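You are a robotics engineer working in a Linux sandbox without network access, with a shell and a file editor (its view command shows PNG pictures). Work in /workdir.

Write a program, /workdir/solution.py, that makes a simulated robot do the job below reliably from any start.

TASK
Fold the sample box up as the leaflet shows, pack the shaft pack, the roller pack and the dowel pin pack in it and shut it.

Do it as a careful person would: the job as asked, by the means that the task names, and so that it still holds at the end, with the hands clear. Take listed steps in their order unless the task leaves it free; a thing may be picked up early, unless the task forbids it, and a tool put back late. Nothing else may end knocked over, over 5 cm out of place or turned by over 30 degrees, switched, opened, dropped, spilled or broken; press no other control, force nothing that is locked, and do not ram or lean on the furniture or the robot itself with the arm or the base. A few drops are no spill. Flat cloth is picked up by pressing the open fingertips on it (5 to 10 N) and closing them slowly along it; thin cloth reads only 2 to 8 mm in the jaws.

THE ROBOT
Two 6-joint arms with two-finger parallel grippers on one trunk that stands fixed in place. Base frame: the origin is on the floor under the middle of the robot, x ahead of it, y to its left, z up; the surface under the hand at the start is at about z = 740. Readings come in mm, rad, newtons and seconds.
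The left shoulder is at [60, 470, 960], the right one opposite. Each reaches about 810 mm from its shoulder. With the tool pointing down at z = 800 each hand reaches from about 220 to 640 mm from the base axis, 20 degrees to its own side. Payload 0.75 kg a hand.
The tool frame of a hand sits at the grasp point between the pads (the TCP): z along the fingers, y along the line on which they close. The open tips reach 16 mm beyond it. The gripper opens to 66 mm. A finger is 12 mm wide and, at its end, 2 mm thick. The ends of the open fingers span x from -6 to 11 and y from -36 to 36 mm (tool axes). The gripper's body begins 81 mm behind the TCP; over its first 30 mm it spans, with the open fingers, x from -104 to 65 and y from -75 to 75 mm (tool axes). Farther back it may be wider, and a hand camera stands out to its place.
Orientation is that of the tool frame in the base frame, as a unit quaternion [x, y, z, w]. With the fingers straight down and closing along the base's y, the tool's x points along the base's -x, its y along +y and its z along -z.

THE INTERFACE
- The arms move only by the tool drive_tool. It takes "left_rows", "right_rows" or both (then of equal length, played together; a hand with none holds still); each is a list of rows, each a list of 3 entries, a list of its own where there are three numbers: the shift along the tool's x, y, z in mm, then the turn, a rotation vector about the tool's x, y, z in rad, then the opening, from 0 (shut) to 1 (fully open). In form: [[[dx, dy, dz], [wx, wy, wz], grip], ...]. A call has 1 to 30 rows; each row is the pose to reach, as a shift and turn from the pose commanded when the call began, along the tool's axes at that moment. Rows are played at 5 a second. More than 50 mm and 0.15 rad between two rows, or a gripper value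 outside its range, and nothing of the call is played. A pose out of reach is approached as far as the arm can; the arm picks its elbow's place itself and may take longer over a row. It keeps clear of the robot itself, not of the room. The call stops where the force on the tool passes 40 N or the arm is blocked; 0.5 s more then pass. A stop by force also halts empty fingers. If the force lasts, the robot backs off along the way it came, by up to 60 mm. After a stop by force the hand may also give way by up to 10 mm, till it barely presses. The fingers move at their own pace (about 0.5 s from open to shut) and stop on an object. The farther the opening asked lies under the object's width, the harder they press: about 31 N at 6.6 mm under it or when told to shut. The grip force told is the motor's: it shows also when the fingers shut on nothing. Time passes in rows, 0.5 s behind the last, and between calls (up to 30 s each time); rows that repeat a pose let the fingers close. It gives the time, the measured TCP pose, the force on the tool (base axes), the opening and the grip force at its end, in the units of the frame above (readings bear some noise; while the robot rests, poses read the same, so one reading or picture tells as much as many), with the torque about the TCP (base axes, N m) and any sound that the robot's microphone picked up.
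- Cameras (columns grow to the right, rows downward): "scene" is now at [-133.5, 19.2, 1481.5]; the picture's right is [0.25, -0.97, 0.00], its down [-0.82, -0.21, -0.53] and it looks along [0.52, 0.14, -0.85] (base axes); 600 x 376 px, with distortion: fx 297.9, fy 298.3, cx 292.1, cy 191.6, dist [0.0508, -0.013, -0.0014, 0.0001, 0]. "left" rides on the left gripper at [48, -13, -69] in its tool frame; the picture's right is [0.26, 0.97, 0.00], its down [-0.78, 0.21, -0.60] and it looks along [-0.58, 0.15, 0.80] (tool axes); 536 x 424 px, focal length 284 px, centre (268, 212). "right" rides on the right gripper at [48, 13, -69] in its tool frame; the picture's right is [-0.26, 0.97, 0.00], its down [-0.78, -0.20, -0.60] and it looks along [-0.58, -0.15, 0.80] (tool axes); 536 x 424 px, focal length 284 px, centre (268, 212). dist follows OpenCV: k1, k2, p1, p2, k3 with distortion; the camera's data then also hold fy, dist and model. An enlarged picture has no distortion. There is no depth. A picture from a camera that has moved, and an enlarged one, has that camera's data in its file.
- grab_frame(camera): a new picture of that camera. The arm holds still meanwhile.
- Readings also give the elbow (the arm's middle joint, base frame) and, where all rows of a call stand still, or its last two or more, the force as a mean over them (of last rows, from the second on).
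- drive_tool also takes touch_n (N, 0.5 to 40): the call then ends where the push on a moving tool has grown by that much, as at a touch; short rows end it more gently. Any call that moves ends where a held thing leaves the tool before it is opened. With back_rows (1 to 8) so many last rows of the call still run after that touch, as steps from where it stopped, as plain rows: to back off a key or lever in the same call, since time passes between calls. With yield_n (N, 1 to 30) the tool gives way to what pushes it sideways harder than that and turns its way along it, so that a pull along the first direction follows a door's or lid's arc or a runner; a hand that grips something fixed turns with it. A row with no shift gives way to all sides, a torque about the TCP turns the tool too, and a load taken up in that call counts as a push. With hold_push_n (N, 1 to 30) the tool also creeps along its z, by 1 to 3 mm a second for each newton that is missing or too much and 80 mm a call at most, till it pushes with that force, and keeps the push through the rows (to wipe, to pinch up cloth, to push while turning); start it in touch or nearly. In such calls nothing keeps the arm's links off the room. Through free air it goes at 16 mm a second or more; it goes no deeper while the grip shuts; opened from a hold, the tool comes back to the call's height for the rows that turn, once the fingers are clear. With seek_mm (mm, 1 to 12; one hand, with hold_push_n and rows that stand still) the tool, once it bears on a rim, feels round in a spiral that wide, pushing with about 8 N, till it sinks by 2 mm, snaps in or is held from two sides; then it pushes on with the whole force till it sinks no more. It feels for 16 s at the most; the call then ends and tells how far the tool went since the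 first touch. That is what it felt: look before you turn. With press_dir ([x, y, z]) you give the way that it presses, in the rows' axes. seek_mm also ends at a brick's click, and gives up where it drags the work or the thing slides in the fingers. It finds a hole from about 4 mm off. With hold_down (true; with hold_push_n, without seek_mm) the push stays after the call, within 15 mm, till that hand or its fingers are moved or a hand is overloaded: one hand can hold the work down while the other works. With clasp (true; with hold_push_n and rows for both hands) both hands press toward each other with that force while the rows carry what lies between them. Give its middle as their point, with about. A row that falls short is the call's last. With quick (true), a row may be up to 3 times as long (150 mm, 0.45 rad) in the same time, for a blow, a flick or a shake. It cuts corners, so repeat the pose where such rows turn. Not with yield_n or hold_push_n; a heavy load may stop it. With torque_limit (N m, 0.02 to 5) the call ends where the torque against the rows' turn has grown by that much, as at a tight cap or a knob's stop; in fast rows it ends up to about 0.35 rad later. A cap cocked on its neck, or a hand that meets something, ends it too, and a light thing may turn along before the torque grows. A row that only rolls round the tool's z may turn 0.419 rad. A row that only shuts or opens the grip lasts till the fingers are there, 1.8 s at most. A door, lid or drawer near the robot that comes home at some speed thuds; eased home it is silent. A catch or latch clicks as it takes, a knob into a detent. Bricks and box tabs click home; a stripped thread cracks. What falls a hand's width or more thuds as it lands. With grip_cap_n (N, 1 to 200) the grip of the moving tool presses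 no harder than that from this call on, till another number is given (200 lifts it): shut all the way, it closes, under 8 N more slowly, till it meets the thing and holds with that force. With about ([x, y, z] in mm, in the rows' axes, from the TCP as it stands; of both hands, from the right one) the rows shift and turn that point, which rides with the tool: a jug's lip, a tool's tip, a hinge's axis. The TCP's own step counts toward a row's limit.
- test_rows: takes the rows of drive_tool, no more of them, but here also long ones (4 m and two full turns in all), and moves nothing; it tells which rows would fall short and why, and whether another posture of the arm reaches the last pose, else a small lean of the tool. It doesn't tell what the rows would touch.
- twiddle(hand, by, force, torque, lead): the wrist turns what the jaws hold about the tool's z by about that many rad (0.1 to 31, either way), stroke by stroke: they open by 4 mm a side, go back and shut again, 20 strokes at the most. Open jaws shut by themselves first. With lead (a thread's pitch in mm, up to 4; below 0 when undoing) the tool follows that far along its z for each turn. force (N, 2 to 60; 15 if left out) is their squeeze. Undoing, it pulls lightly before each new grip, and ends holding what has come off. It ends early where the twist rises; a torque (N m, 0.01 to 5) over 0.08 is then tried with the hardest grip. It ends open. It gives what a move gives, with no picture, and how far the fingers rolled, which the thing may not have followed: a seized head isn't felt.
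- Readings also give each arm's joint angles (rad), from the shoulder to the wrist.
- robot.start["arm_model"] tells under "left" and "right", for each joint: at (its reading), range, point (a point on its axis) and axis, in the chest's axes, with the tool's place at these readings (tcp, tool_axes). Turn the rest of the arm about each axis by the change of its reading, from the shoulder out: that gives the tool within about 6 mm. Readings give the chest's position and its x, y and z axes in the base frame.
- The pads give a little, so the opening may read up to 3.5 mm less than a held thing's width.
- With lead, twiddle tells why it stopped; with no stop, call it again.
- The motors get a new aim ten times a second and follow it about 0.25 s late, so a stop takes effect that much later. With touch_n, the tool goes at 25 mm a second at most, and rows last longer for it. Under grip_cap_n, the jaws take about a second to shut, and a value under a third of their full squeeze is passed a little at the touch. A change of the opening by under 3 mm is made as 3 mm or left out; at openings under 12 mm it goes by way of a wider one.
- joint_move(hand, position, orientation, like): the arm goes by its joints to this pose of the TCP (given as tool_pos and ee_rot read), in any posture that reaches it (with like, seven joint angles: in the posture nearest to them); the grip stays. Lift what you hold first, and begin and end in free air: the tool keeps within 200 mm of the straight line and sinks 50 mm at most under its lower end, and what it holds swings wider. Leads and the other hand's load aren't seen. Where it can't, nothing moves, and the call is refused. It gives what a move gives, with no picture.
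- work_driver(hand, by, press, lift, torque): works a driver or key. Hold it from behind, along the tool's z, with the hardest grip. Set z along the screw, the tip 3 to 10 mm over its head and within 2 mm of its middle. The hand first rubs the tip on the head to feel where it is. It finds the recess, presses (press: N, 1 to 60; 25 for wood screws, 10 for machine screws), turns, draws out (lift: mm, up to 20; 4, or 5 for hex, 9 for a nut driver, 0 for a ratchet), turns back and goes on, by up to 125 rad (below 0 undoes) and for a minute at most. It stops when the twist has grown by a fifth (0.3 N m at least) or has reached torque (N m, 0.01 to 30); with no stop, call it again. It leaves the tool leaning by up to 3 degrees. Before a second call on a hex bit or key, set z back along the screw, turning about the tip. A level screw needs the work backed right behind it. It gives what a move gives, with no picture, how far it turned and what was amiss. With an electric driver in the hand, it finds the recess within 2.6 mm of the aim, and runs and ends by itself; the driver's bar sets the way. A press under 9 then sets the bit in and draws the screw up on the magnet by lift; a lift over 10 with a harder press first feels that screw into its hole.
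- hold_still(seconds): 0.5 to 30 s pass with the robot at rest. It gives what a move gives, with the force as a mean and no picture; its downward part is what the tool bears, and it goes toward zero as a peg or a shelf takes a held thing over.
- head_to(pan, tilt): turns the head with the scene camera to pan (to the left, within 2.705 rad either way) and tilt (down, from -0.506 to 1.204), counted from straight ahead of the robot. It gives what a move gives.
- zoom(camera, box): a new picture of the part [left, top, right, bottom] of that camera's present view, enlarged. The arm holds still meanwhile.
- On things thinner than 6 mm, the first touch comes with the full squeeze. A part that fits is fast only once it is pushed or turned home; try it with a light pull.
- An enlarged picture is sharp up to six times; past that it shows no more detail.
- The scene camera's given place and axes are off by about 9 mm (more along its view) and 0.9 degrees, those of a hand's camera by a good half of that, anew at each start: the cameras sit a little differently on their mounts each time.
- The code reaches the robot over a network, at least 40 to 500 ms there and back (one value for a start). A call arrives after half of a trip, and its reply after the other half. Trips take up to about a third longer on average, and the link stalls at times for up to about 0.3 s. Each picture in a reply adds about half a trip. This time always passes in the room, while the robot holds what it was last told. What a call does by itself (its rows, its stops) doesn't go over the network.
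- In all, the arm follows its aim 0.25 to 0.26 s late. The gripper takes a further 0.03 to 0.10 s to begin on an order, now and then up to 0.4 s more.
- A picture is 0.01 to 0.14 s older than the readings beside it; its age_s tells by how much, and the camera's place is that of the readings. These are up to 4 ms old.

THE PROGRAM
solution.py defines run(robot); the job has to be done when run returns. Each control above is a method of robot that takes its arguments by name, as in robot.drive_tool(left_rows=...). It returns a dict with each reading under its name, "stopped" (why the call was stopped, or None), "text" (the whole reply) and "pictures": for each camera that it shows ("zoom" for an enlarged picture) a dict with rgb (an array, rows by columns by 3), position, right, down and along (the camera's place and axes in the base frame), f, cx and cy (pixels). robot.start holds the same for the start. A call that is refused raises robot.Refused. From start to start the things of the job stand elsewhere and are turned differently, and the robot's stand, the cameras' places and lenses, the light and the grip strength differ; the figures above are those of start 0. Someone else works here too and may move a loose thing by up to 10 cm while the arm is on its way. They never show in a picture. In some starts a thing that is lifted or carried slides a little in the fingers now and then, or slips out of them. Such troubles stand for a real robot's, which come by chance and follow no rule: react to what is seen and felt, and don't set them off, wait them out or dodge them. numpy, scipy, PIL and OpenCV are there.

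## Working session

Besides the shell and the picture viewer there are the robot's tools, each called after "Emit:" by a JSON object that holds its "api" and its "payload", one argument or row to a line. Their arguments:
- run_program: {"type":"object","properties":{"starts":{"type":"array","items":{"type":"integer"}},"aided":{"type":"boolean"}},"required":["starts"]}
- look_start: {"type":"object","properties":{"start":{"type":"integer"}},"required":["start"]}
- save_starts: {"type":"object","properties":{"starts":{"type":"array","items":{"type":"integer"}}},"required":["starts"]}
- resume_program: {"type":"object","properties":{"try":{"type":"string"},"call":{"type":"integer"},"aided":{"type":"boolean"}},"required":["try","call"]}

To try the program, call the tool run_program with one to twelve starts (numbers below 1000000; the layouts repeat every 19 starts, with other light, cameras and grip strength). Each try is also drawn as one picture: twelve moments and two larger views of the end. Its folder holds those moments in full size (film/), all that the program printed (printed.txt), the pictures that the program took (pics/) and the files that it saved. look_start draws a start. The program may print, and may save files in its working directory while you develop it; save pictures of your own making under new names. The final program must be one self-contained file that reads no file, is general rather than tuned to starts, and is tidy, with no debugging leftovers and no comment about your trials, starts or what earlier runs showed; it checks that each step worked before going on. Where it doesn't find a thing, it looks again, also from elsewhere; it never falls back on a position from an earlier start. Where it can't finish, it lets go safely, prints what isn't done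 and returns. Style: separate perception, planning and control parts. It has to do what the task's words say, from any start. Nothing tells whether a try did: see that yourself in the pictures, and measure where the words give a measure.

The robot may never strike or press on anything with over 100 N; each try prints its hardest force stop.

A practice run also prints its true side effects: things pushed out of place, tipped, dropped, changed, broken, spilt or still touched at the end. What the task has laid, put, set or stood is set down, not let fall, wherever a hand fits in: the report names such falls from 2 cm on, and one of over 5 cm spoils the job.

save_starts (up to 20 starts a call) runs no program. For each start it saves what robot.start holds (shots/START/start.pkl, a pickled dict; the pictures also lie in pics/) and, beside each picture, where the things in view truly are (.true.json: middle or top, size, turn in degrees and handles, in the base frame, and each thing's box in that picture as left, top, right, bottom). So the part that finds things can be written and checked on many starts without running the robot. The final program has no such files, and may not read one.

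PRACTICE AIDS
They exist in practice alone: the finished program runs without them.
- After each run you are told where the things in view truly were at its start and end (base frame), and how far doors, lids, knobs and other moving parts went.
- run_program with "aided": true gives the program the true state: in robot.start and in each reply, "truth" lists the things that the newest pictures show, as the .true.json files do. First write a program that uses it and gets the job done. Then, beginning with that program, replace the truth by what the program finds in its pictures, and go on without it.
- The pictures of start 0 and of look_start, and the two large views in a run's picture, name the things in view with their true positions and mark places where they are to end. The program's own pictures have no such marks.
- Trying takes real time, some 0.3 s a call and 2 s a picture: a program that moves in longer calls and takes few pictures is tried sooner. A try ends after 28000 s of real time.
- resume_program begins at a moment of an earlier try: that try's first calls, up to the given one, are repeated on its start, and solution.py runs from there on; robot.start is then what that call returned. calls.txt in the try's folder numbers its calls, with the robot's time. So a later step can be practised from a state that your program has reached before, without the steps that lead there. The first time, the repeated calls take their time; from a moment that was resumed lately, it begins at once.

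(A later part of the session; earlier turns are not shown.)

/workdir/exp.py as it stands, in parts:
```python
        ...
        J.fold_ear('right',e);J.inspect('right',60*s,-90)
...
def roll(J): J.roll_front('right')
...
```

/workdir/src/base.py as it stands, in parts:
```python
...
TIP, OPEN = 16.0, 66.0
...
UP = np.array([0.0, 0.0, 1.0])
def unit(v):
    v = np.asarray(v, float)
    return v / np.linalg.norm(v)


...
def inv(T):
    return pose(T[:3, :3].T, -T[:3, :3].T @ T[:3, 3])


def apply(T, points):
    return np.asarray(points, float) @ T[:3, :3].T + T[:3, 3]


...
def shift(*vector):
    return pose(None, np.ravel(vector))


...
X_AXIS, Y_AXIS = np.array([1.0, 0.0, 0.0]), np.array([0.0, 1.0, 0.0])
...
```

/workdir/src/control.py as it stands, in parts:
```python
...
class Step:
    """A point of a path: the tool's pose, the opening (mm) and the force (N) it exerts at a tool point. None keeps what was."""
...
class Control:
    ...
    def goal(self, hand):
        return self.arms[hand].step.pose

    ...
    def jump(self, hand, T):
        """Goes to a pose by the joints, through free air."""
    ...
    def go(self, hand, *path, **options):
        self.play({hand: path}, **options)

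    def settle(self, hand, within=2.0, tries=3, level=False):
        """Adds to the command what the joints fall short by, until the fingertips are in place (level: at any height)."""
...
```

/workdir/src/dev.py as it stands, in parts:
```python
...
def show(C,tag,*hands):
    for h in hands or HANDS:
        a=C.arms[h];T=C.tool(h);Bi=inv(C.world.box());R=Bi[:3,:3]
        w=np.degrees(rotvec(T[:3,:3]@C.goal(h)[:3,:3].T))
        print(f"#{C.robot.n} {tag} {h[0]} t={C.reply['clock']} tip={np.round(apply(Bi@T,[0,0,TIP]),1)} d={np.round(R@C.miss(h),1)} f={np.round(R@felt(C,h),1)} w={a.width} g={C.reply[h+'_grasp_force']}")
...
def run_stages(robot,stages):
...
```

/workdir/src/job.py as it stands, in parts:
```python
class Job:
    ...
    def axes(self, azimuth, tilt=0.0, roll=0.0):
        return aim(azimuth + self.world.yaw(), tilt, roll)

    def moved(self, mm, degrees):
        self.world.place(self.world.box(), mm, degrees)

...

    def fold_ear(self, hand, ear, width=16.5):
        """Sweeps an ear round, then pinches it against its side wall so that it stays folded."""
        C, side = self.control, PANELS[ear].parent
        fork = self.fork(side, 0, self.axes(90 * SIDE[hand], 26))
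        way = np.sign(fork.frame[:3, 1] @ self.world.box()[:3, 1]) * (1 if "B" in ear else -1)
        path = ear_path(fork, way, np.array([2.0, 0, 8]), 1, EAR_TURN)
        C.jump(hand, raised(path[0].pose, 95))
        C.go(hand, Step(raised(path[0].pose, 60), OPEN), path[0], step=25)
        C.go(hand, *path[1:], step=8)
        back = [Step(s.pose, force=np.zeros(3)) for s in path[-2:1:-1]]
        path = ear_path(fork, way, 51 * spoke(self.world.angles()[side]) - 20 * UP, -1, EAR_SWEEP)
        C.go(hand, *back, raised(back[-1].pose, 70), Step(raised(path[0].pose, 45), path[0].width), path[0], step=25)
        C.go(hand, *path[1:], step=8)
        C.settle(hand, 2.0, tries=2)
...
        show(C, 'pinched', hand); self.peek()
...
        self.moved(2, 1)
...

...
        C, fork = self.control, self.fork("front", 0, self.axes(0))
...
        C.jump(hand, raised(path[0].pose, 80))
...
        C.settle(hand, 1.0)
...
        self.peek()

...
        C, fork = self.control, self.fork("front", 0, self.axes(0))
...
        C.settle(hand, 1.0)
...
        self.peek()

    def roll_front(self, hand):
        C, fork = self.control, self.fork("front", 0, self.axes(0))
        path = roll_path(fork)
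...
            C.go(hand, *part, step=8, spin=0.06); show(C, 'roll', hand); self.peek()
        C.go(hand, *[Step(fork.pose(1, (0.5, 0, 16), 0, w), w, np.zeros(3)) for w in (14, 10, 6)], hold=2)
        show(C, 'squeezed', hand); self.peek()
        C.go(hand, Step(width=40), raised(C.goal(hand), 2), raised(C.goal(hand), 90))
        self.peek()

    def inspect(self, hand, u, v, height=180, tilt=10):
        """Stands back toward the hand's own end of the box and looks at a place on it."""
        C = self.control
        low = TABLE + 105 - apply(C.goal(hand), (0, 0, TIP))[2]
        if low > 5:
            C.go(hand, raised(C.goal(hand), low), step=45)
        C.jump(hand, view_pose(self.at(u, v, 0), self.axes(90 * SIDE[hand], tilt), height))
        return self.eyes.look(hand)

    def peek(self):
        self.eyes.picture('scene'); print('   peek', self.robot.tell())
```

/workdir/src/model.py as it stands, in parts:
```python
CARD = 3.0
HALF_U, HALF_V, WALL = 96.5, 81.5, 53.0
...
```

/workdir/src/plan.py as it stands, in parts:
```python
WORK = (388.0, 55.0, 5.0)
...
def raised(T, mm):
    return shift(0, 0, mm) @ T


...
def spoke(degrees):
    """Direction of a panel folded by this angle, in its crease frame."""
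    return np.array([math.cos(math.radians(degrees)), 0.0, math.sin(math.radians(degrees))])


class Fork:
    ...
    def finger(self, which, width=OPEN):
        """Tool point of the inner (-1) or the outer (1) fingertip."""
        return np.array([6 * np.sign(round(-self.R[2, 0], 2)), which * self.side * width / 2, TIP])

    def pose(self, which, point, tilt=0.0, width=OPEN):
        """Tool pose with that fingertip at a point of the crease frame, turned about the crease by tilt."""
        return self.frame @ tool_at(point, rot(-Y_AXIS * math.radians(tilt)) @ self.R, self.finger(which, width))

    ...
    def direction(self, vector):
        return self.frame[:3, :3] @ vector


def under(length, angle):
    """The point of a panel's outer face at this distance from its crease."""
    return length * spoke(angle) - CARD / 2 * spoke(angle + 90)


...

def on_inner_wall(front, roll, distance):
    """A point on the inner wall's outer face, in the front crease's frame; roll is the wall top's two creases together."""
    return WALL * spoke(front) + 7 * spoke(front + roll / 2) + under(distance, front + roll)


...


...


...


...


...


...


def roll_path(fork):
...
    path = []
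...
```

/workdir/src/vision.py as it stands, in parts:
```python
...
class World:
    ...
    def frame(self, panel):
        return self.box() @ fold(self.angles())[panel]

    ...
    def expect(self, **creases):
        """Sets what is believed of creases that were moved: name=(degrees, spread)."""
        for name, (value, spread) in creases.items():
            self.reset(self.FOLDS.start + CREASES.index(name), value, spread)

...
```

```bash
cd /workdir
python3 - <<'EOF'
s=open('/workdir/src/plan.py').read()
i=s.index('def curl_path')
s=s[:i]+'''def leaning_on(edge, angle, tilt, depth):
    """Where the shut fingertips are when a panel at this angle leans on them with its edge this far above their end."""
    face = max(angle, 115 + tilt)
    return edge - depth * spoke(face) + 2 * spoke(face - 90)


def shut_path(fork, points, tilts, force):
    pushes = [np.zeros(3)] + [force * unit(b - a) for a, b in zip(points, points[1:])]
    return [Step(fork.pose(-1, p, t, 0), 1.0, fork.direction(f), fork.finger(-1, 0)) for p, t, f in zip(points, tilts, pushes)]


KNEE = ((0, 9, -30, 7), (2, 28, -28, 7), (4, 45, -16, 8), (5, 65, -5, 10), (5, 90, 0, 12), (5, 115, 0, 13), (4, 140, 0, 13),
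        (2, 160, 0, 13), (0, 176, 0, 13))


def knee_path(fork):
    """Folds the inner wall back onto the flat front wall. The fingers' overhanging face keeps the front wall down."""
    points = [leaning_on(on_inner_wall(a, b, 50.5), a + b, tilt, depth) for a, b, tilt, depth in KNEE]
    points[0:1] = [points[0] + 7 * X_AXIS, points[0] - 2 * X_AXIS]
    return shut_path(fork, points, [-30] + [k[2] for k in KNEE], 0.8)


def raise_path(fork, start, peak, tilt=-35):
    """Carries the front wall up by the fold at its end."""
    angles = [start + 8, *np.linspace(start + 22, peak, 6)]
    points = [np.array([68.0, 0, 0.5]), np.array([58.5, 0, 0.5])]
    points += [leaning_on(under(57, a), a, tilt, min(2 + a / 4, 16)) for a in angles]
    return shut_path(fork, points, [tilt] * len(points), 1.0)


ROLL = ((22, 88, 36, -58), (50, 90, 36, -58), (70, 92, 36, -48), (85, 98, 37, -38), (88, 120, 38, -27), (90, 140, 39, -17), (90, 160, 39, -8),
        (90, 170, 39, -3))


def roll_path(fork):
    """The outer finger holds the front wall upright while the inner one rolls the inner wall over and down."""
    path = []
    for front, roll, distance, tilt in ROLL[1:]:
        point = on_inner_wall(front, roll, distance + 4 * (front < 60)) + 4 * (front < 80) * spoke(front + roll - 90)
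        width = (CARD / 2 - point @ spoke(front - 90)) / (spoke(tilt) @ spoke(front - 90))
        path.append(Step(fork.pose(-1, point, tilt, width), width, fork.direction(-0.8 * X_AXIS if front < 87 else -UP), fork.finger(-1, width)))
    return [Step(shift(fork.direction(25 * X_AXIS)) @ path[0].pose, path[0].width, np.zeros(3))] + path
'''
open('/workdir/src/plan.py','w').write(s)
s=open('/workdir/src/job.py').read()
i=s.index('        wall = 45');j=s.index('    def inspect(')
s=s[:i]+'''        anchor = np.append(4.0, apply(inv(fork.frame) @ path[-1].pose, (0, 0, TIP))[1:])
        pinch = [Step(fork.pose(1, anchor, 0, w), w, np.zeros(3)) for w in np.linspace(OPEN, width, 7)]
        C.go(hand, *pinch[3:], hold=1)
        show(C, 'pinched', hand); self.peek()
        C.go(hand, *pinch[::-1], raised(pinch[0].pose, 65), step=15)
        self.moved(2, 1)
        self.world.expect(**{ear: (86, 8), side: (self.world.angles()[side], 3)})

    def fold_knee(self, hand):
        C, fork = self.control, self.fork("front", 0, self.axes(0))
        path = knee_path(fork)
        C.jump(hand, raised(path[0].pose, 80))
        C.go(hand, Step(raised(path[0].pose, 15), path[0].width), path[0], step=20)
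        C.settle(hand, 1.0)
        show(C, 'knee start', hand)
        for part in (path[1:3], path[3:5], path[5:7], path[7:]):
            C.go(hand, *part, step=8); show(C, 'knee', hand); self.peek()
        C.go(hand, *[Step(s.pose, force=np.zeros(3)) for s in path[-2:-6:-1]], shift(fork.direction(20 * X_AXIS)) @ path[-5].pose, step=15)
        self.peek()

    def raise_front(self, hand):
        C, fork = self.control, self.fork("front", 0, self.axes(0))
        path = raise_path(fork, 0, 97)
        C.go(hand, Step(raised(path[0].pose, 25), path[0].width), path[0], step=20)
        C.settle(hand, 1.0)
        show(C, 'raise start', hand)
        for part in (path[1:4], path[4:]):
            C.go(hand, *part, step=8); show(C, 'raise', hand); self.peek()
        C.go(hand, *[Step(s.pose, force=np.zeros(3)) for s in path[-2:-5:-1]], shift(fork.direction(35 * X_AXIS)) @ path[-4].pose, step=15)
        self.peek()

    def roll_front(self, hand):
        C, fork = self.control, self.fork("front", 0, self.axes(0))
        path = roll_path(fork)
        C.go(hand, Step(shift(fork.direction(25 * X_AXIS)) @ path[0].pose, path[0].width), path[0])
        for part in (path[1:3], path[3:4], path[4:6], path[6:]):
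            C.go(hand, *part, step=8, spin=0.06); show(C, 'roll', hand); self.peek()
        C.go(hand, *[Step(fork.pose(1, (0.5, 0, 16), 0, w), w, np.zeros(3)) for w in (14, 10, 6)], hold=2)
        show(C, 'squeezed', hand); self.peek()
        C.go(hand, Step(width=40), raised(C.goal(hand), 2), raised(C.goal(hand), 90))
        self.peek()

'''+s[j:]
s=s.replace("def fold_ear(self, hand, ear, width=15)","def fold_ear(self, hand, ear, width=16.5)")
s=s.replace("C.go(hand, *path[1:4], step=8); show(C, 'turn', hand); self.peek()\n        C.go(hand, *path[4:], step=8); show(C, 'turn', hand); self.peek()","C.go(hand, *path[1:], step=8)")
s=s.replace("path[0], step=25); self.peek()\n        C.go(hand, *path[1:3], step=8); show(C, 'sweep', hand); self.peek()\n        C.go(hand, *path[3:], step=8)","path[0], step=25)\n        C.go(hand, *path[1:], step=8)")
s=s.replace("        show(C, 'swept', hand); self.peek()\n","")
open('/workdir/src/job.py','w').write(s)
s=open('/workdir/exp.py').read()
i=s.index('def curl(')
s=s[:i]+'''def knee(J): J.fold_knee('right')
def front(J): J.raise_front('right')
def roll(J): J.roll_front('right')
def run(robot): run_stages(robot,[calib,drag,inner,sideR,drag2,sideL,earsB,holdL,earsF,knee,front,roll])
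'''
open('/workdir/exp.py','w').write(s)
s=open('/workdir/src/dev.py').read()
s=s.replace(""" a={np.round(R@w,1)} F={np.round(R@a.force,0)} f=""",""" f=""")
open('/workdir/src/dev.py','w').write(s)
EOF
./mk exp.py && ./dr | sed -n '/checkpoint sideL/,$p' && ./mk exp.py 29 sideL
```

```text
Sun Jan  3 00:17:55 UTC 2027
== checkpoint sideL call 0 t=0.0
== checkpoint earsB call 0 t=0.0
== checkpoint holdL call 0 t=0.0
== checkpoint earsF call 0 t=0.0
== checkpoint knee call 0 t=0.0
== checkpoint front call 0 t=0.0
== checkpoint roll call 0 t=0.0
sim s 341
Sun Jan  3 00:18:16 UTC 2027
resume runs/029_start10 call 115
```

Emit:
{"api": "resume_program", "payload": {
  "try": "runs/029_start10",
  "call": 115,
  "aided": true
}}

```text
start 10: the program ran to its end; ended at 310 s after 91 calls; force stops 0; side effects: samples is still touched; picture: runs/032_start10/film.png
truly, at the start (base frame, mm): sample box middle [347.0, 102.0, 741.0], turned -10.0 degrees; shaft pack middle [576.0, -216.0, 752.0], turned 97.0 degrees; sample box inside top [348.0, 104.0, 743.0], turned -10.0 degrees; roller pack middle [481.0, -209.0, 754.0], turned 160.0 degrees; dowel pin pack middle [258.0, -245.0, 750.0], turned -124.0 degrees; sample box back wall middle [366.0, 209.0, 741.0], turned to -0.0 degrees (shut 90.0, open 0.0); sample box left side middle [226.0, 124.0, 741.0], turned to 0.0 degrees (shut 90.0, open 0.0); sample box front wall middle [328.0, -4.0, 741.0], turned to -0.0 degrees (shut 90.0, open 0.0); sample box right side middle [469.0, 81.0, 741.0], turned to 0.0 degrees (shut 90.0, open 0.0); sample box left back ear middle [245.0, 229.0, 741.0], turned to 0.0 degrees (shut 90.0, open 0.0); sample box wall top middle [323.0, -34.0, 741.0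], turned to -0.0 degrees (shut 90.0, open 0.0); sample box left front ear middle [207.0, 18.0, 741.0], turned to -0.0 degrees (shut 90.0, open 0.0); sample box right back ear middle [487.0, 187.0, 741.0], turned to 0.0 degrees (shut 90.0, open 0.0); sample box inner wall middle [318.0, -63.0, 741.0], turned to -0.0 degrees (shut 90.0, open 0.0); sample box right front ear middle [450.0, -25.0, 741.0], turned to -0.0 degrees (shut 90.0, open 0.0); sample box lid middle [384.0, 310.0, 741.0], turned to 0.0 degrees (shut 90.0, open 0.0)
truly, at the end (base frame, mm): sample box middle [398.0, 53.0, 741.0], turned -2.0 degrees; shaft pack middle [576.0, -216.0, 752.0], turned 97.0 degrees; sample box inside top [398.0, 55.0, 743.0], turned -2.0 degrees; roller pack middle [481.0, -209.0, 754.0], turned 160.0 degrees; dowel pin pack middle [258.0, -245.0, 750.0], turned -124.0 degrees; sample box back wall middle [403.0, 161.0, 741.0], turned to 0.0 degrees (shut 90.0, open 0.0); sample box left back ear middle [326.0, 136.0, 775.0], turned to 85.9 degrees (shut 90.0, open 0.0); sample box right back ear middle [475.0, 129.0, 774.0], turned to 87.4 degrees (shut 90.0, open 0.0); sample box right front ear middle [469.0, -31.0, 774.0], turned to 83.7 degrees (shut 90.0, open 0.0); sample box left front ear middle [320.0, -25.0, 775.0], turned to 85.6 degrees (shut 90.0, open 0.0); sample box left side middle [295.0, 57.0, 767.0], turned to 74.9 degrees (shut 90.0, open 0.0); sample box right side middle [500.0, 49.0, 768.0], turned to 77.8 degrees (shut 90.0, open 0.0); sample box front wall middle [394.0, -55.0, 742.0], turned to 0.2 degrees (shut 90.0, open 0.0); sample box wall top middle [393.0, -85.0, 742.0], turned to -1.4 degrees (shut 90.0, open 0.0); sample box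 inner wall middle [392.0, -114.0, 744.0], turned to 7.4 degrees (shut 90.0, open 0.0); sample box lid middle [407.0, 264.0, 742.0], turned to -0.0 degrees (shut 90.0, open 0.0)
truly, parts that move: sample box back wall turns from 90 (shut) to 0 (open) degrees: -0 at the start, -0 to -0 on the way, 0 at the end; sample box left side turns from 90 (shut) to 0 (open) degrees: 0 at the start, 0 to 86.2 on the way, 74.9 at the end; sample box front wall turns from 90 (shut) to 0 (open) degrees: -0 at the start, -0 to 0.4 on the way, 0.2 at the end; sample box right side turns from 90 (shut) to 0 (open) degrees: 0 at the start, 0 to 85 on the way, 77.8 at the end; sample box left back ear turns from 90 (shut) to 0 (open) degrees: 0 at the start, -0.4 to 162 on the way, 85.9 at the end; sample box wall top turns from 90 (shut) to 0 (open) degrees: -0 at the start, -3.4 to 0.1 on the way, -1.4 at the end; sample box left front ear turns from 90 (shut) to 0 (open) degrees: -0 at the start, -0.4 to 161 on the way, 85.6 at the end; sample box right back ear turns from 90 (shut) to 0 (open) degrees: 0 at the start, -2.3 to 161.6 on the way, 87.4 at the end
```

```bash
cd /workdir && cat runs/032_start10/log.txt | grep -v "^  #" | sed 's/earB[LR]=[0-9]* *//g' | cut -c1-200
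```

```text
#122 pinched l t=182.1 tip=[-93.   43.6  34.9] d=[-0.7  0.9 -0.4] f=[ 0.  -0.   0.6] w=15.7 g=0.9
   peek [398.0, 53.0, 741.0] -2.0 0 sideL=85 inner=9 earFR=-2 sideR=77
#134 pinched l t=205.4 tip=[94.7 46.6 35.2] d=[ 2.4  3.9 -0.8] f=[ 0.5 -1.  -0.3] w=15.1 g=0.9
   peek [398.0, 53.0, 741.0] -2.0 0 sideR=85 inner=9 earFR=-2 sideL=75 
== checkpoint earsB call 138 t=210.1
#145 press l t=220.9 tip=[-0.6 51.4  8.9] d=[-0.6 -0.6  2.2] f=[ -0.5   0.9 -18.5] w=2.0 g=0.1
== checkpoint holdL call 146 t=220.9
#152 pinched r t=236.9 tip=[-92.6 -43.5  35.8] d=[-0.3 -0.8  0.5] f=[ 2.   4.2 -3.4] w=15.4 g=0.2
   peek [398.0, 53.0, 741.0] -2.0 0 earFL=161 sideL=86 sideR=78 inner=9
#164 pinched r t=259.8 tip=[ 95.  -47.   34.1] d=[ 2.8 -4.3 -2.1] f=[-1.3 -0.8  2.6] w=15.4 g=0.1
   peek [398.0, 53.0, 741.0] -2.0 0 earFR=159 sideR=85 sideL=75 inner=9 earFL=86
== checkpoint earsF call 168 t=264.7
#173 knee start r t=271.7 tip=[  -0.1 -199.7    0.7] d=[-0.1  0.2 -0.6] f=[0.3 0.4 0. ] w=0.0 g=15.1
#174 knee r t=273.4 tip=[  -1.9 -189.1   21.5] d=[-1.9 -1.8 -0.6] f=[-0.4 -0.3  2.3] w=0.0 g=15.7
   peek [398.0, 53.0, 741.0] -2.0 0 inner=9 sideL=75 sideR=78 earFR=84
#176 knee r t=275.6 tip=[  -4.4 -162.7   49.9] d=[-4.4  1.1  1.3] f=[-0.8 -1.1  2.9] w=0.0 g=15.4
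   peek [398.0, 53.0, 741.0] -2.0 0 inner=9 sideL=75 earFR=84 sideR=78
#178 knee r t=277.7 tip=[  -3.3 -120.9   44.8] d=[-3.3  0.9 -1.7] f=[-1.1 -1.5  3.7] w=0.0 g=15.9
   peek [398.0, 53.0, 741.0] -2.0 0 inner=9 earFR=84 sideL=75 sideR=78
#180 knee r t=280.2 tip=[ -1.  -98.3  13.3] d=[-1.  -0.8 -1.3] f=[0.2 0.4 0.7] w=0.0 g=15.2
   peek [398.0, 53.0, 741.0] -2.0 0 inner=9 earFR=84 sideL=75 sideR=78
   peek [398.0, 53.0, 741.0] -2.0 0 inner=9 earFR=84 sideL=75 sideR=78
== checkpoint knee call 183 t=282.8
#187 raise start r t=288.6 tip=[   1.2 -148.2    3.4] d=[1.2 1.3 1.4] f=[ 0.1  0.  -4.8] w=0.0 g=15.5
#188 raise r t=290.3 tip=[  -1.7 -135.3   13.1] d=[-1.7  0.3 -0.6] f=[-1.6 -2.3  5.5] w=0.0 g=15.3
   peek [398.0, 53.0, 741.0] -2.0 0 top=-1 inner=7 earFR=84 sideL=75 sideR=78
#190 raise r t=293.3 tip=[ -3.  -77.9  42.9] d=[-3.   2.   0.3] f=[0.4 0.8 0.7] w=0.0 g=15.4
   peek [398.0, 53.0, 741.0] -2.0 0 top=-1 earFR=84 inner=7 sideL=75 sideR=78
   peek [398.0, 53.0, 741.0] -2.0 0 inner=7 top=-1 earFR=84 sideL=75 sideR=78
== checkpoint front call 193 t=295.4
#195 roll r t=299.6 tip=[ -3.9 -79.7  54.3] d=[-3.9  0.5 -1.7] f=[ 0.4  0.7 -0. ] w=48.7 g=0.0
   peek [398.0, 53.0, 741.0] -2.0 0 top=-1 earFR=84 inner=7 sideL=75 sideR=78
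#197 roll r t=301.2 tip=[ -3.3 -63.1  43.9] d=[-3.3  1.6  1. ] f=[-0.3 -0.5  0.4] w=51.9 g=0.2
   peek [398.0, 53.0, 741.0] -2.0 0 earFR=84 top=-1 inner=7 sideL=75 sideR=78
#199 roll r t=303.5 tip=[ -1.5 -67.9  21.1] d=[-1.5 -2.1 -1.6] f=[ 0.2  0.4 -0.2] w=35.7 g=0.0
   peek [398.0, 53.0, 741.0] -2.0 0 top=-1 earFR=84 inner=7 sideL=75 sideR=78
#201 roll r t=305.5 tip=[ -1.5 -77.1  13.9] d=[-1.5 -2.5 -2.6] f=[-1.2 -1.5  3.2] w=16.8 g=0.1
   peek [398.0, 53.0, 741.0] -2.0 0 top=-1 earFR=84 inner=7 sideL=75 sideR=78
#203 squeezed r t=308.0 tip=[  0.1 -79.8  16.9] d=[ 0.1 -0.8 -0.6] f=[-0.4 -0.4  0.9] w=7.0 g=0.1
   peek [398.0, 53.0, 741.0] -2.0 0 top=-1 earFR=84 inner=7 sideL=75 sideR=78
   peek [398.0, 53.0, 741.0] -2.0 0 earFR=84 sideL=75 sideR=78 top=-1 inner=7
== checkpoint roll call 206 t=310.2
```

```bash
cd /workdir && python3 - <<'EOF'
s=open('/workdir/src/plan.py').read()
s=s.replace("KNEE = ((0, 9, -30, 7), (2, 28, -28, 7), (4, 45, -16, 8), (5, 65, -5, 10), (5, 90, 0, 12),","KNEE = ((0, 9, -42, 7.5), (5, 28, -42, 28), (6, 45, -27, 27), (6, 65, -9, 21), (5, 90, 0, 14),")
s=s.replace("    points[0:1] = [points[0] + 7 * X_AXIS, points[0] - 2 * X_AXIS]\n    return shut_path(fork, points, [-30] +","    points[0:1] = [points[0] + 7 * X_AXIS, points[0] - 5 * X_AXIS]\n    return shut_path(fork, points, [-42] +")
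s=s.replace("def raise_path(fork, start, peak, tilt=-35):","def raise_path(fork, start, peak, tilt=-42):").replace("np.array([58.5, 0, 0.5])]","np.array([55.0, 0, 0.5])]").replace("leaning_on(under(57, a)","leaning_on(under(55, a)")
open('/workdir/src/plan.py','w').write(s)
s=open('/workdir/exp.py').read()
s=s.replace("def knee(J): J.fold_knee('right')\ndef front(J): J.raise_front('right')","""def need(J,name,least): assert 'DRY' in globals() or J.robot.truth[name]['now']>least
def knee(J): J.fold_knee('right');need(J,'inner wall',25)
def front(J): J.raise_front('right');need(J,'front wall',25)""")
open('/workdir/exp.py','w').write(s)
EOF
./mk exp.py && ./dr | sed -n '/checkpoint earsF/,$p' && ./mk exp.py 32 earsF
```

```text
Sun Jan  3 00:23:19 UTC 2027
== checkpoint earsF call 0 t=0.0
== checkpoint knee call 0 t=0.0
== checkpoint front call 0 t=0.0
== checkpoint roll call 0 t=0.0
sim s 341
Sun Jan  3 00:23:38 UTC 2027
resume runs/032_start10 call 168
```

Emit:
{"api": "resume_program", "payload": {
  "try": "runs/032_start10",
  "call": 168,
  "aided": true
}}

```text
start 10: the program ran to its end; ended at 294 s after 23 calls; force stops 0; side effects: samples is still touched; picture: runs/033_start10/film.png
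truly, at the start (base frame, mm): sample box middle [347.0, 102.0, 741.0], turned -10.0 degrees; shaft pack middle [576.0, -216.0, 752.0], turned 97.0 degrees; sample box inside top [348.0, 104.0, 743.0], turned -10.0 degrees; roller pack middle [481.0, -209.0, 754.0], turned 160.0 degrees; dowel pin pack middle [258.0, -245.0, 750.0], turned -124.0 degrees; sample box back wall middle [366.0, 209.0, 741.0], turned to -0.0 degrees (shut 90.0, open 0.0); sample box left side middle [226.0, 124.0, 741.0], turned to 0.0 degrees (shut 90.0, open 0.0); sample box front wall middle [328.0, -4.0, 741.0], turned to -0.0 degrees (shut 90.0, open 0.0); sample box right side middle [469.0, 81.0, 741.0], turned to 0.0 degrees (shut 90.0, open 0.0); sample box left back ear middle [245.0, 229.0, 741.0], turned to 0.0 degrees (shut 90.0, open 0.0); sample box wall top middle [323.0, -34.0, 741.0], turned to -0.0 degrees (shut 90.0, open 0.0); sample box left front ear middle [207.0, 18.0, 741.0], turned to -0.0 degrees (shut 90.0, open 0.0); sample box right back ear middle [487.0, 187.0, 741.0], turned to 0.0 degrees (shut 90.0, open 0.0); sample box inner wall middle [318.0, -63.0, 741.0], turned to -0.0 degrees (shut 90.0, open 0.0); sample box right front ear middle [450.0, -25.0, 741.0], turned to -0.0 degrees (shut 90.0, open 0.0); sample box lid middle [384.0, 310.0, 741.0], turned to 0.0 degrees (shut 90.0, open 0.0)
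truly, at the end (base frame, mm): sample box middle [415.0, 66.0, 741.0], turned 4.0 degrees; shaft pack middle [576.0, -216.0, 752.0], turned 97.0 degrees; sample box inside top [415.0, 68.0, 743.0], turned 4.0 degrees; roller pack middle [481.0, -209.0, 754.0], turned 160.0 degrees; dowel pin pack middle [258.0, -245.0, 750.0], turned -124.0 degrees; sample box back wall middle [407.0, 174.0, 742.0], turned to 0.2 degrees (shut 90.0, open 0.0); sample box inner wall middle [425.0, -68.0, 786.0], turned to 79.3 degrees (shut 90.0, open 0.0); sample box wall top middle [425.0, -69.0, 759.0], turned to 1.3 degrees (shut 90.0, open 0.0); sample box left back ear middle [334.0, 141.0, 775.0], turned to 85.8 degrees (shut 90.0, open 0.0); sample box right back ear middle [482.0, 151.0, 774.0], turned to 87.2 degrees (shut 90.0, open 0.0); sample box front wall middle [423.0, -41.0, 750.0], turned to 18.2 degrees (shut 90.0, open 0.0); sample box left front ear middle [346.0, -20.0, 775.0], turned to 85.5 degrees (shut 90.0, open 0.0); sample box left side middle [312.0, 58.0, 767.0], turned to 74.9 degrees (shut 90.0, open 0.0); sample box right side middle [517.0, 74.0, 768.0], turned to 77.7 degrees (shut 90.0, open 0.0); sample box right front ear middle [494.0, -10.0, 774.0], turned to 83.6 degrees (shut 90.0, open 0.0); sample box lid middle [399.0, 277.0, 742.0], turned to -0.2 degrees (shut 90.0, open 0.0)
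truly, parts that move: sample box back wall turns from 90 (shut) to 0 (open) degrees: -0 at the start, -0 to 0.2 on the way, 0.2 at the end; sample box left side turns from 90 (shut) to 0 (open) degrees: 0 at the start, 0 to 86.2 on the way, 74.9 at the end; sample box front wall turns from 90 (shut) to 0 (open) degrees: -0 at the start, -0 to 43.2 on the way, 18.2 at the end; sample box right side turns from 90 (shut) to 0 (open) degrees: 0 at the start, 0 to 85 on the way, 77.7 at the end; sample box left back ear turns from 90 (shut) to 0 (open) degrees: 0 at the start, -0.4 to 162 on the way, 85.8 at the end; sample box wall top turns from 90 (shut) to 0 (open) degrees: -0 at the start, -0.1 to 13.5 on the way, 1.3 at the end; sample box left front ear turns from 90 (shut) to 0 (open) degrees: -0 at the start, -0.4 to 161 on the way, 85.5 at the end; sample box right back ear turns from 90 (shut) to 0 (open) degrees: 0 at the start, -2.3 to 161.6 on the way, 87.2 at the end
```

```bash
cd /workdir && cat runs/033_start10/log.txt | grep -v "^  #" | sed 's/earB[LR]=[0-9]* *//g' | cut -c1-200
```

```text
#173 knee start r t=272.0 tip=[   2.2 -197.     0.8] d=[2.2 1.3 0.1] f=[ 0.9  1.3 -2. ] w=0.0 g=15.2
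#174 knee r t=273.5 tip=[  -0.9 -187.2    1.9] d=[-0.9 -9.4 -5.4] f=[ 6.2  9.9 -1.8] w=0.0 g=15.8
   peek [399.0, 53.0, 741.0] -2.0 0 inner=10 sideL=75 sideR=78 earFR=84 earFL=86
#176 knee r t=275.7 tip=[   1.5 -175.2   38.1] d=[ 1.5 -9.9 -1. ] f=[ 1.7  4.6 -0.1] w=0.0 g=15.7
   peek [399.0, 53.0, 741.0] -2.0 0 inner=29 top=14 front=5 sideL=75 sideR=78 earFR=84 earFL=86
#178 knee r t=278.0 tip=[   1.6 -125.9   46.1] d=[ 1.6 -4.  -0.4] f=[-1.1  0.3  2.5] w=0.0 g=16.1
   peek [399.0, 53.0, 741.0] -2.0 0 inner=96 top=12 earFR=84 earFL=86 sideL=75 sideR=78
#180 knee r t=280.4 tip=[  1.4 -98.5  16.7] d=[ 1.4 -0.9  2.1] f=[ 0.6  1.6 -3. ] w=0.0 g=15.7
   peek [399.0, 53.0, 741.0] -2.0 0 inner=153 top=9 earFR=84 earFL=86 sideL=75 sideR=78
   peek [399.0, 53.0, 741.0] -2.0 0 inner=79 top=1 front=1 sideL=75 earFL=86 earFR=84 sideR=78
== checkpoint knee call 183 t=282.9
#185 raise start r t=286.8 tip=[  -0.1 -149.3    2.5] d=[-0.1  0.2  0.5] f=[0.7 0.6 0.5] w=0.0 g=15.2
#186 raise r t=288.4 tip=[   0.1 -138.8    6. ] d=[ 0.1 -6.1 -7. ] f=[-0.6  0.8  6.5] w=0.0 g=15.5
   peek [399.0, 53.0, 741.0] -2.0 0 top=1 inner=79 front=6 earFR=84 earFL=86 sideL=75 sideR=78
#188 raise r t=291.4 tip=[  30.7 -109.    40.6] d=[ 30.7 -28.8  -0. ] f=[ 4.8 16.5 -7.2] w=0.0 g=15.9
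   peek [415.0, 66.0, 741.0] 5.0 0 top=1 inner=79 front=43 earFL=86 earFR=84 sideL=75 sideR=78
   peek [415.0, 66.0, 741.0] 4.0 0 inner=79 top=1 front=18 earFL=86 sideL=75 sideR=78 earFR=84
Traceback (most recent call last):
  File "solution.py", line 1092, in run_stages
    f(J); checkpoint(J,f.__name__)
    ~^^^
  File "solution.py", line 1155, in front
    def front(J): J.raise_front('right');need(J,'front wall',25)
                                         ~~~~^^^^^^^^^^^^^^^^^^^
  File "solution.py", line 1153, in need
    def need(J,name,least): assert 'DRY' in globals() or J.robot.truth[name]['now']>least
                                   ^^^^^^^^^^^^^^^^^^^^^^^^^^^^^^^^^^^^^^^^^^^^^^^^^^^^^^
AssertionError

#191 fail l t=293.7 tip=[ 8.7 64.2  8.8] d=[ 8.9 12.3  2.1] f=[  3.4  -7.1 -24.1] w=2.0 g=0.1
#191 fail r t=293.7 tip=[  -0.6 -149.9   27.3] d=[-0.6 -0.9 -1.6] f=[-1.9 -2.4  2.2] w=0.0 g=15.9
```

```bash
cd /workdir
python3 - <<'EOF'
s=open('/workdir/src/plan.py').read()
i=s.index('def on_inner_wall')
s=s[:i]+'''def on_inner_wall(front, top, inner, distance):
    """A point on the inner wall's outer face for these three crease angles, in the front crease's frame."""
    return WALL * spoke(front) + 7 * spoke(front + top) + under(distance, front + top + inner)


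def pushing(fork, finger, stations, force):
    """A path through stations (point, tilt, opening) on which that fingertip pushes ahead."""
    points = [s[0] for s in stations]
    pushes = [np.zeros(3)] + [force * unit(b - a) for a, b in zip(points, points[1:])]
    return [Step(fork.pose(finger, p, t, w), w, fork.direction(f), fork.finger(finger, w)) for (p, t, w), f in zip(stations, pushes)]


def curl_path(fork):
    """The lower finger wedges under the inner wall's edge and takes the front wall part of the way up."""
    points = [np.array([118.0, 0, 0.5]), np.array([96.0, 0, 1.0])] + [under(85, a) for a in (12, 28, 42, 56, 64)]
    return pushing(fork, 1, [(p, -35, OPEN) for p in points], 0.8)


def knee_path(fork, front):
    """Folds the inner wall back onto the front wall. The shut fingers' overhanging face keeps the front wall down."""
    stations = []
    for angles, tilt in (((front, 0, 10), -8), ((front * 0.7, 6, 30), -4), ((front * 0.3, 10, 55), 0), ((0, 12, 85), 0), ((0, 12, 115), 0),
                         ((0, 12, 145), 0), ((0, 24, 157), 0)):
        face = max(sum(angles), 115 + tilt)
        stations.append((on_inner_wall(*angles, 50.5) - 16 * spoke(face) + 2 * spoke(face - 90), tilt, 3.0))
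    return pushing(fork, -1, [(stations[0][0] + 12 * X_AXIS, -8, 3.0)] + stations, 1.0)


def roll_path(fork):
    """The outer finger wedges the front wall up and holds it there while the inner one rolls the inner wall down."""
    stations = [(np.array([72.0, 0, 0.5]), -42, OPEN), (np.array([50.0, 0, 1.5]), -42, OPEN)]
    stations += [(under(r, a), tilt, OPEN) for a, r, tilt in ((22, 47, -44), (45, 48, -48), (65, 49, -48), (80, 47, -45), (88, 43, -42))]
    for top, inner, tilt in ((10, 85, -36), (25, 95, -27), (38, 102, -17), (52, 108, -8), (60, 110, -3)):
        point = on_inner_wall(89, top, inner, 39)
        width = (CARD / 2 - point[0]) / spoke(tilt)[0]
        stations.append((point + width * spoke(tilt), tilt, width))
    return pushing(fork, 1, stations, 0.8)
'''
open('/workdir/src/plan.py','w').write(s)
s=open('/workdir/src/job.py').read()
i=s.index('    def fold_knee');j=s.index('    def inspect(')
s=s[:i]+'''    def curl_front(self, hand):
        C, fork = self.control, self.fork("front", 0, self.axes(0))
        path = curl_path(fork)
        C.jump(hand, raised(path[0].pose, 80))
        C.go(hand, Step(raised(path[0].pose, 15), OPEN), path[0], step=20)
        C.settle(hand, 1.0)
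        C.go(hand, *path[1:], step=8); show(C, 'curl', hand); self.peek()
        C.go(hand, *[Step(s.pose, force=np.zeros(3)) for s in path[-2:-4:-1]], shift(fork.direction(65 * X_AXIS)) @ path[-3].pose, step=15)
        self.peek()

    def fold_knee(self, hand):
        C, fork = self.control, self.fork("front", 0, self.axes(0))
        path = knee_path(fork, 27)
        C.go(hand, Step(shift(fork.direction(15 * X_AXIS)) @ path[0].pose, path[0].width), path[0], step=20)
        for part in (path[1:3], path[3:5], path[5:]):
            C.go(hand, *part, step=8); show(C, 'knee', hand); self.peek()
        C.go(hand, Step(force=-7 * UP), hold=1); show(C, 'knee', hand); self.peek()
        C.go(hand, *[Step(s.pose, force=np.zeros(3)) for s in path[-2:-5:-1]], shift(fork.direction(50 * X_AXIS)) @ path[-4].pose, step=15)
        self.peek()

    def roll_front(self, hand):
        C, fork = self.control, self.fork("front", 0, self.axes(0))
        path = roll_path(fork)
        C.go(hand, Step(shift(fork.direction((50, 0, 25))) @ path[0].pose, 3), Step(shift(fork.direction((50, 0, 25))) @ path[0].pose, OPEN), path[0])
        C.settle(hand, 1.0)
        for part in (path[1:4], path[4:7], path[7:9], path[9:]):
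            C.go(hand, *part, step=8, spin=0.06); show(C, 'roll', hand); self.peek()
        C.go(hand, *[Step(fork.pose(1, (0.5, 0, 20), 0, w), w, np.zeros(3)) for w in (14, 10, 6)], hold=2)
        show(C, 'squeezed', hand); self.peek()
        C.go(hand, Step(raised(C.goal(hand), -8), force=-10 * UP), hold=2, step=4)
        show(C, 'down', hand); self.peek()
        C.go(hand, Step(width=40, force=np.zeros(3)), raised(C.goal(hand), 2), raised(C.goal(hand), 90))
        self.peek()

'''+s[j:]
open('/workdir/src/job.py','w').write(s)
s=open('/workdir/exp.py').read()
i=s.index('def knee(')
s=s[:i]+'''def curl(J): J.curl_front('right');need(J,'front wall',15)
def knee(J): J.fold_knee('right');need(J,'inner wall',25)
def roll(J): J.roll_front('right')
def run(robot): run_stages(robot,[calib,drag,inner,sideR,drag2,sideL,earsB,holdL,earsF,curl,knee,roll])
'''
open('/workdir/exp.py','w').write(s)
EOF
./mk exp.py && ./dr | sed -n '/checkpoint earsF/,$p' && ./mk exp.py 32 earsF
```

```text
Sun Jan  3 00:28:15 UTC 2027
== checkpoint earsF call 0 t=0.0
== checkpoint curl call 0 t=0.0
== checkpoint knee call 0 t=0.0
== checkpoint roll call 0 t=0.0
sim s 345
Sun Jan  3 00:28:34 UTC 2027
resume runs/032_start10 call 168
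```

Emit:
{"api": "resume_program", "payload": {
  "try": "runs/032_start10",
  "call": 168,
  "aided": true
}}

```text
start 10: the program ran to its end; ended at 310 s after 34 calls; force stops 1, the hardest at 40 N; side effects: samples is still touched; samples front is still touched; samples roll is still touched; samples inner is still touched; picture: runs/034_start10/film.png
truly, at the start (base frame, mm): sample box middle [347.0, 102.0, 741.0], turned -10.0 degrees; shaft pack middle [576.0, -216.0, 752.0], turned 97.0 degrees; sample box inside top [348.0, 104.0, 743.0], turned -10.0 degrees; roller pack middle [481.0, -209.0, 754.0], turned 160.0 degrees; dowel pin pack middle [258.0, -245.0, 750.0], turned -124.0 degrees; sample box back wall middle [366.0, 209.0, 741.0], turned to -0.0 degrees (shut 90.0, open 0.0); sample box left side middle [226.0, 124.0, 741.0], turned to 0.0 degrees (shut 90.0, open 0.0); sample box front wall middle [328.0, -4.0, 741.0], turned to -0.0 degrees (shut 90.0, open 0.0); sample box right side middle [469.0, 81.0, 741.0], turned to 0.0 degrees (shut 90.0, open 0.0); sample box left back ear middle [245.0, 229.0, 741.0], turned to 0.0 degrees (shut 90.0, open 0.0); sample box wall top middle [323.0, -34.0, 741.0], turned to -0.0 degrees (shut 90.0, open 0.0); sample box left front ear middle [207.0, 18.0, 741.0], turned to -0.0 degrees (shut 90.0, open 0.0); sample box right back ear middle [487.0, 187.0, 741.0], turned to 0.0 degrees (shut 90.0, open 0.0); sample box inner wall middle [318.0, -63.0, 741.0], turned to -0.0 degrees (shut 90.0, open 0.0); sample box right front ear middle [450.0, -25.0, 741.0], turned to -0.0 degrees (shut 90.0, open 0.0); sample box lid middle [384.0, 310.0, 741.0], turned to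 0.0 degrees (shut 90.0, open 0.0)
truly, at the end (base frame, mm): sample box middle [400.0, 54.0, 741.0], turned -2.0 degrees; shaft pack middle [576.0, -216.0, 752.0], turned 97.0 degrees; sample box inside top [400.0, 56.0, 743.0], turned -2.0 degrees; roller pack middle [481.0, -209.0, 754.0], turned 160.0 degrees; dowel pin pack middle [258.0, -245.0, 750.0], turned -124.0 degrees; sample box wall top middle [397.0, -26.0, 798.0], turned to 8.7 degrees (shut 90.0, open 0.0); sample box inner wall middle [398.0, 0.0, 797.0], turned to 90.6 degrees (shut 90.0, open 0.0); sample box front wall middle [397.0, -27.0, 768.0], turned to 91.0 degrees (shut 90.0, open 0.0); sample box back wall middle [403.0, 162.0, 741.0], turned to -0.0 degrees (shut 90.0, open 0.0); sample box left back ear middle [331.0, 136.0, 772.0], turned to 85.9 degrees (shut 90.0, open 0.0); sample box right back ear middle [474.0, 131.0, 773.0], turned to 87.3 degrees (shut 90.0, open 0.0); sample box left side middle [299.0, 57.0, 768.0], turned to 81.9 degrees (shut 90.0, open 0.0); sample box right side middle [501.0, 51.0, 768.0], turned to 79.9 degrees (shut 90.0, open 0.0); sample box lid middle [406.0, 265.0, 741.0], turned to 0.0 degrees (shut 90.0, open 0.0); sample box left lid wing middle [294.0, 272.0, 742.0], turned to 0.0 degrees (shut 90.0, open 0.0); sample box right lid wing middle [518.0, 265.0, 742.0], turned to 0.1 degrees (shut 90.0, open 0.0)
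truly, parts that move: sample box back wall turns from 90 (shut) to 0 (open) degrees: -0 at the start, -0 to -0 on the way, -0 at the end; sample box left side turns from 90 (shut) to 0 (open) degrees: 0 at the start, 0 to 81.9 on the way, 81.9 at the end; sample box front wall turns from 90 (shut) to 0 (open) degrees: -0 at the start, -0 to 91.9 on the way, 91 at the end; sample box right side turns from 90 (shut) to 0 (open) degrees: 0 at the start, 0 to 79.9 on the way, 79.9 at the end; sample box left back ear turns from 90 (shut) to 0 (open) degrees: 0 at the start, 0 to 85.9 on the way, 85.9 at the end; sample box wall top turns from 90 (shut) to 0 (open) degrees: -0 at the start, -0 to 22.3 on the way, 8.7 at the end; sample box left front ear turns from 90 (shut) to 0 (open) degrees: -0 at the start, -0 to -0 on the way, -0 at the end; sample box right back ear turns from 90 (shut) to 0 (open) degrees: 0 at the start, 0 to 87.4 on the way, 87.3 at the end
```

```bash
cd /workdir && cat runs/034_start10/log.txt | grep -v "^  #" | sed 's/earB[LR]=[0-9]* *//g' | cut -c1-200
```

```text
#173 curl r t=274.6 tip=[  1.7 -96.4  95.7] d=[ 1.7 -3.3 -0.5] f=[ 0.2  2.  -0.1] w=66.1 g=0.9
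   peek [398.0, 53.0, 741.0] -2.0 0 inner=19 top=8 front=51 earFR=84 sideL=75 sideR=78
   peek [398.0, 53.0, 741.0] -2.0 0 inner=11 top=1 front=22 sideL=75 sideR=78 earFR=84
== checkpoint curl call 176 t=277.1
#178 knee r t=280.8 tip=[  -2.7 -180.5   46.5] d=[-2.7 -3.1 -1.2] f=[ 2.   3.3 -0.2] w=1.4 g=0.0
   peek [399.0, 53.0, 741.0] -2.0 0 inner=12 top=2 front=23 sideL=75 sideR=78 earFR=84
#180 knee r t=282.8 tip=[  -0.  -147.1   45.6] d=[-0.  -0.4  6. ] f=[ 3.   4.7 -7.7] w=1.7 g=0.1
   peek [399.0, 54.0, 741.0] -2.0 0 inner=79 top=8 earFR=84 sideL=75 sideR=78
#182 knee r t=285.4 tip=[   0.8 -108.8   11. ] d=[ 0.8 -0.9  3.7] f=[ 0.2  1.  -2.7] w=2.0 g=0.0
   peek [399.0, 54.0, 741.0] -2.0 0 inner=155 top=14 earFR=84 sideL=75 sideR=78
#184 knee r t=286.9 tip=[   0.6 -108.9    7.2] d=[ 0.6 -1.  -0.1] f=[-1.9 -2.4 -3.8] w=3.8 g=3.5
   peek [399.0, 54.0, 741.0] -2.0 0 inner=155 top=22 earFR=84 sideL=75 sideR=78
   peek [399.0, 54.0, 741.0] -2.0 0 inner=86 top=8 front=8 sideL=75 sideR=78 earFR=84
== checkpoint knee call 187 t=290.0
#192 roll r t=298.9 tip=[ -2.8 -96.8  52.8] d=[-2.8 -2.4 -6.1] f=[0.7 1.1 6.4] w=66.1 g=0.4
   peek [399.0, 54.0, 741.0] -2.0 0 inner=86 top=7 front=36 earFR=84 sideL=75 sideR=78
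#194 roll r t=301.2 tip=[  2.4 -63.4  65.6] d=[ 2.4 -3.5 -0.9] f=[-0.4  1.1  1.6] w=66.1 g=0.3
   peek [399.0, 54.0, 741.0] -2.0 0 inner=83 top=7 front=78 earFR=86 sideL=75 sideR=77
#196 roll r t=303.4 tip=[  4.3 -57.2  50.6] d=[ 4.3  6.7 17.1] f=[  1.5   2.  -13.6] w=47.0 g=7.6
   peek [399.0, 54.0, 741.0] -2.0 0 top=6 inner=82 front=92 earFR=97 sideL=77 sideR=78
#198 roll r t=306.0 tip=[  4.6 -56.9  56.7] d=[ 4.6 18.4 37. ] f=[ -0.1  -1.1 -22.2] w=40.0 g=21.3
   peek [399.0, 54.0, 741.0] -2.0 0 inner=89 top=4 front=92 earFR=97 sideL=79 sideR=78
#200 squeezed r t=307.9 tip=[  4.6 -59.2  56.6] d=[ 4.6 19.8 35.1] f=[ -4.1  -7.6 -14.2] w=35.4 g=19.2
   peek [399.0, 54.0, 741.0] -2.0 0 inner=93 top=3 front=92 earFR=96 sideL=80 sideR=80
   EXTRA 202 ['stopped in row 4 (right hand): the force on the tool passed its limit at 40 N (the readings are from after the stop); the commanded pose is now the measured one']
Traceback (most recent call last):
  File "solution.py", line 1082, in run_stages
    f(J); checkpoint(J,f.__name__)
    ~^^^
  File "solution.py", line 1146, in roll
    def roll(J): J.roll_front('right')
                 ~~~~~~~~~~~~^^^^^^^^^
  File "solution.py", line 993, in roll_front
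    C.go(hand, Step(raised(C.goal(hand), -8), force=-10 * UP), hold=2, step=4)
    ~~~~^^^^^^^^^^^^^^^^^^^^^^^^^^^^^^^^^^^^^^^^^^^^^^^^^^^^^^^^^^^^^^^^^^^^^^
  File "solution.py", line 584, in go
    self.play({hand: path}, **options)
    ~~~~~~~~~^^^^^^^^^^^^^^^^^^^^^^^^^
  File "solution.py", line 1044, in g
    fn(self,*a,**k)
    ~~^^^^^^^^^^^^^
  File "solution.py", line 617, in play
    raise Stopped(trouble)
<run_path>.Stopped: stopped in row 4 (right hand): the force on the tool passed its limit at 40 N (the readings are from after the stop); the commanded pose is now the measured one

#202 fail l t=309.6 tip=[-0.2 52.2  9.4] d=[0.1 0.2 2.7] f=[ -0.1  -0.2 -21.7] w=2.0 g=0.0
#202 fail r t=309.6 tip=[  5.2 -61.   56.2] d=[0. 0. 0.] f=[-0.8 -0.9 -1. ] w=33.3 g=3.6
```

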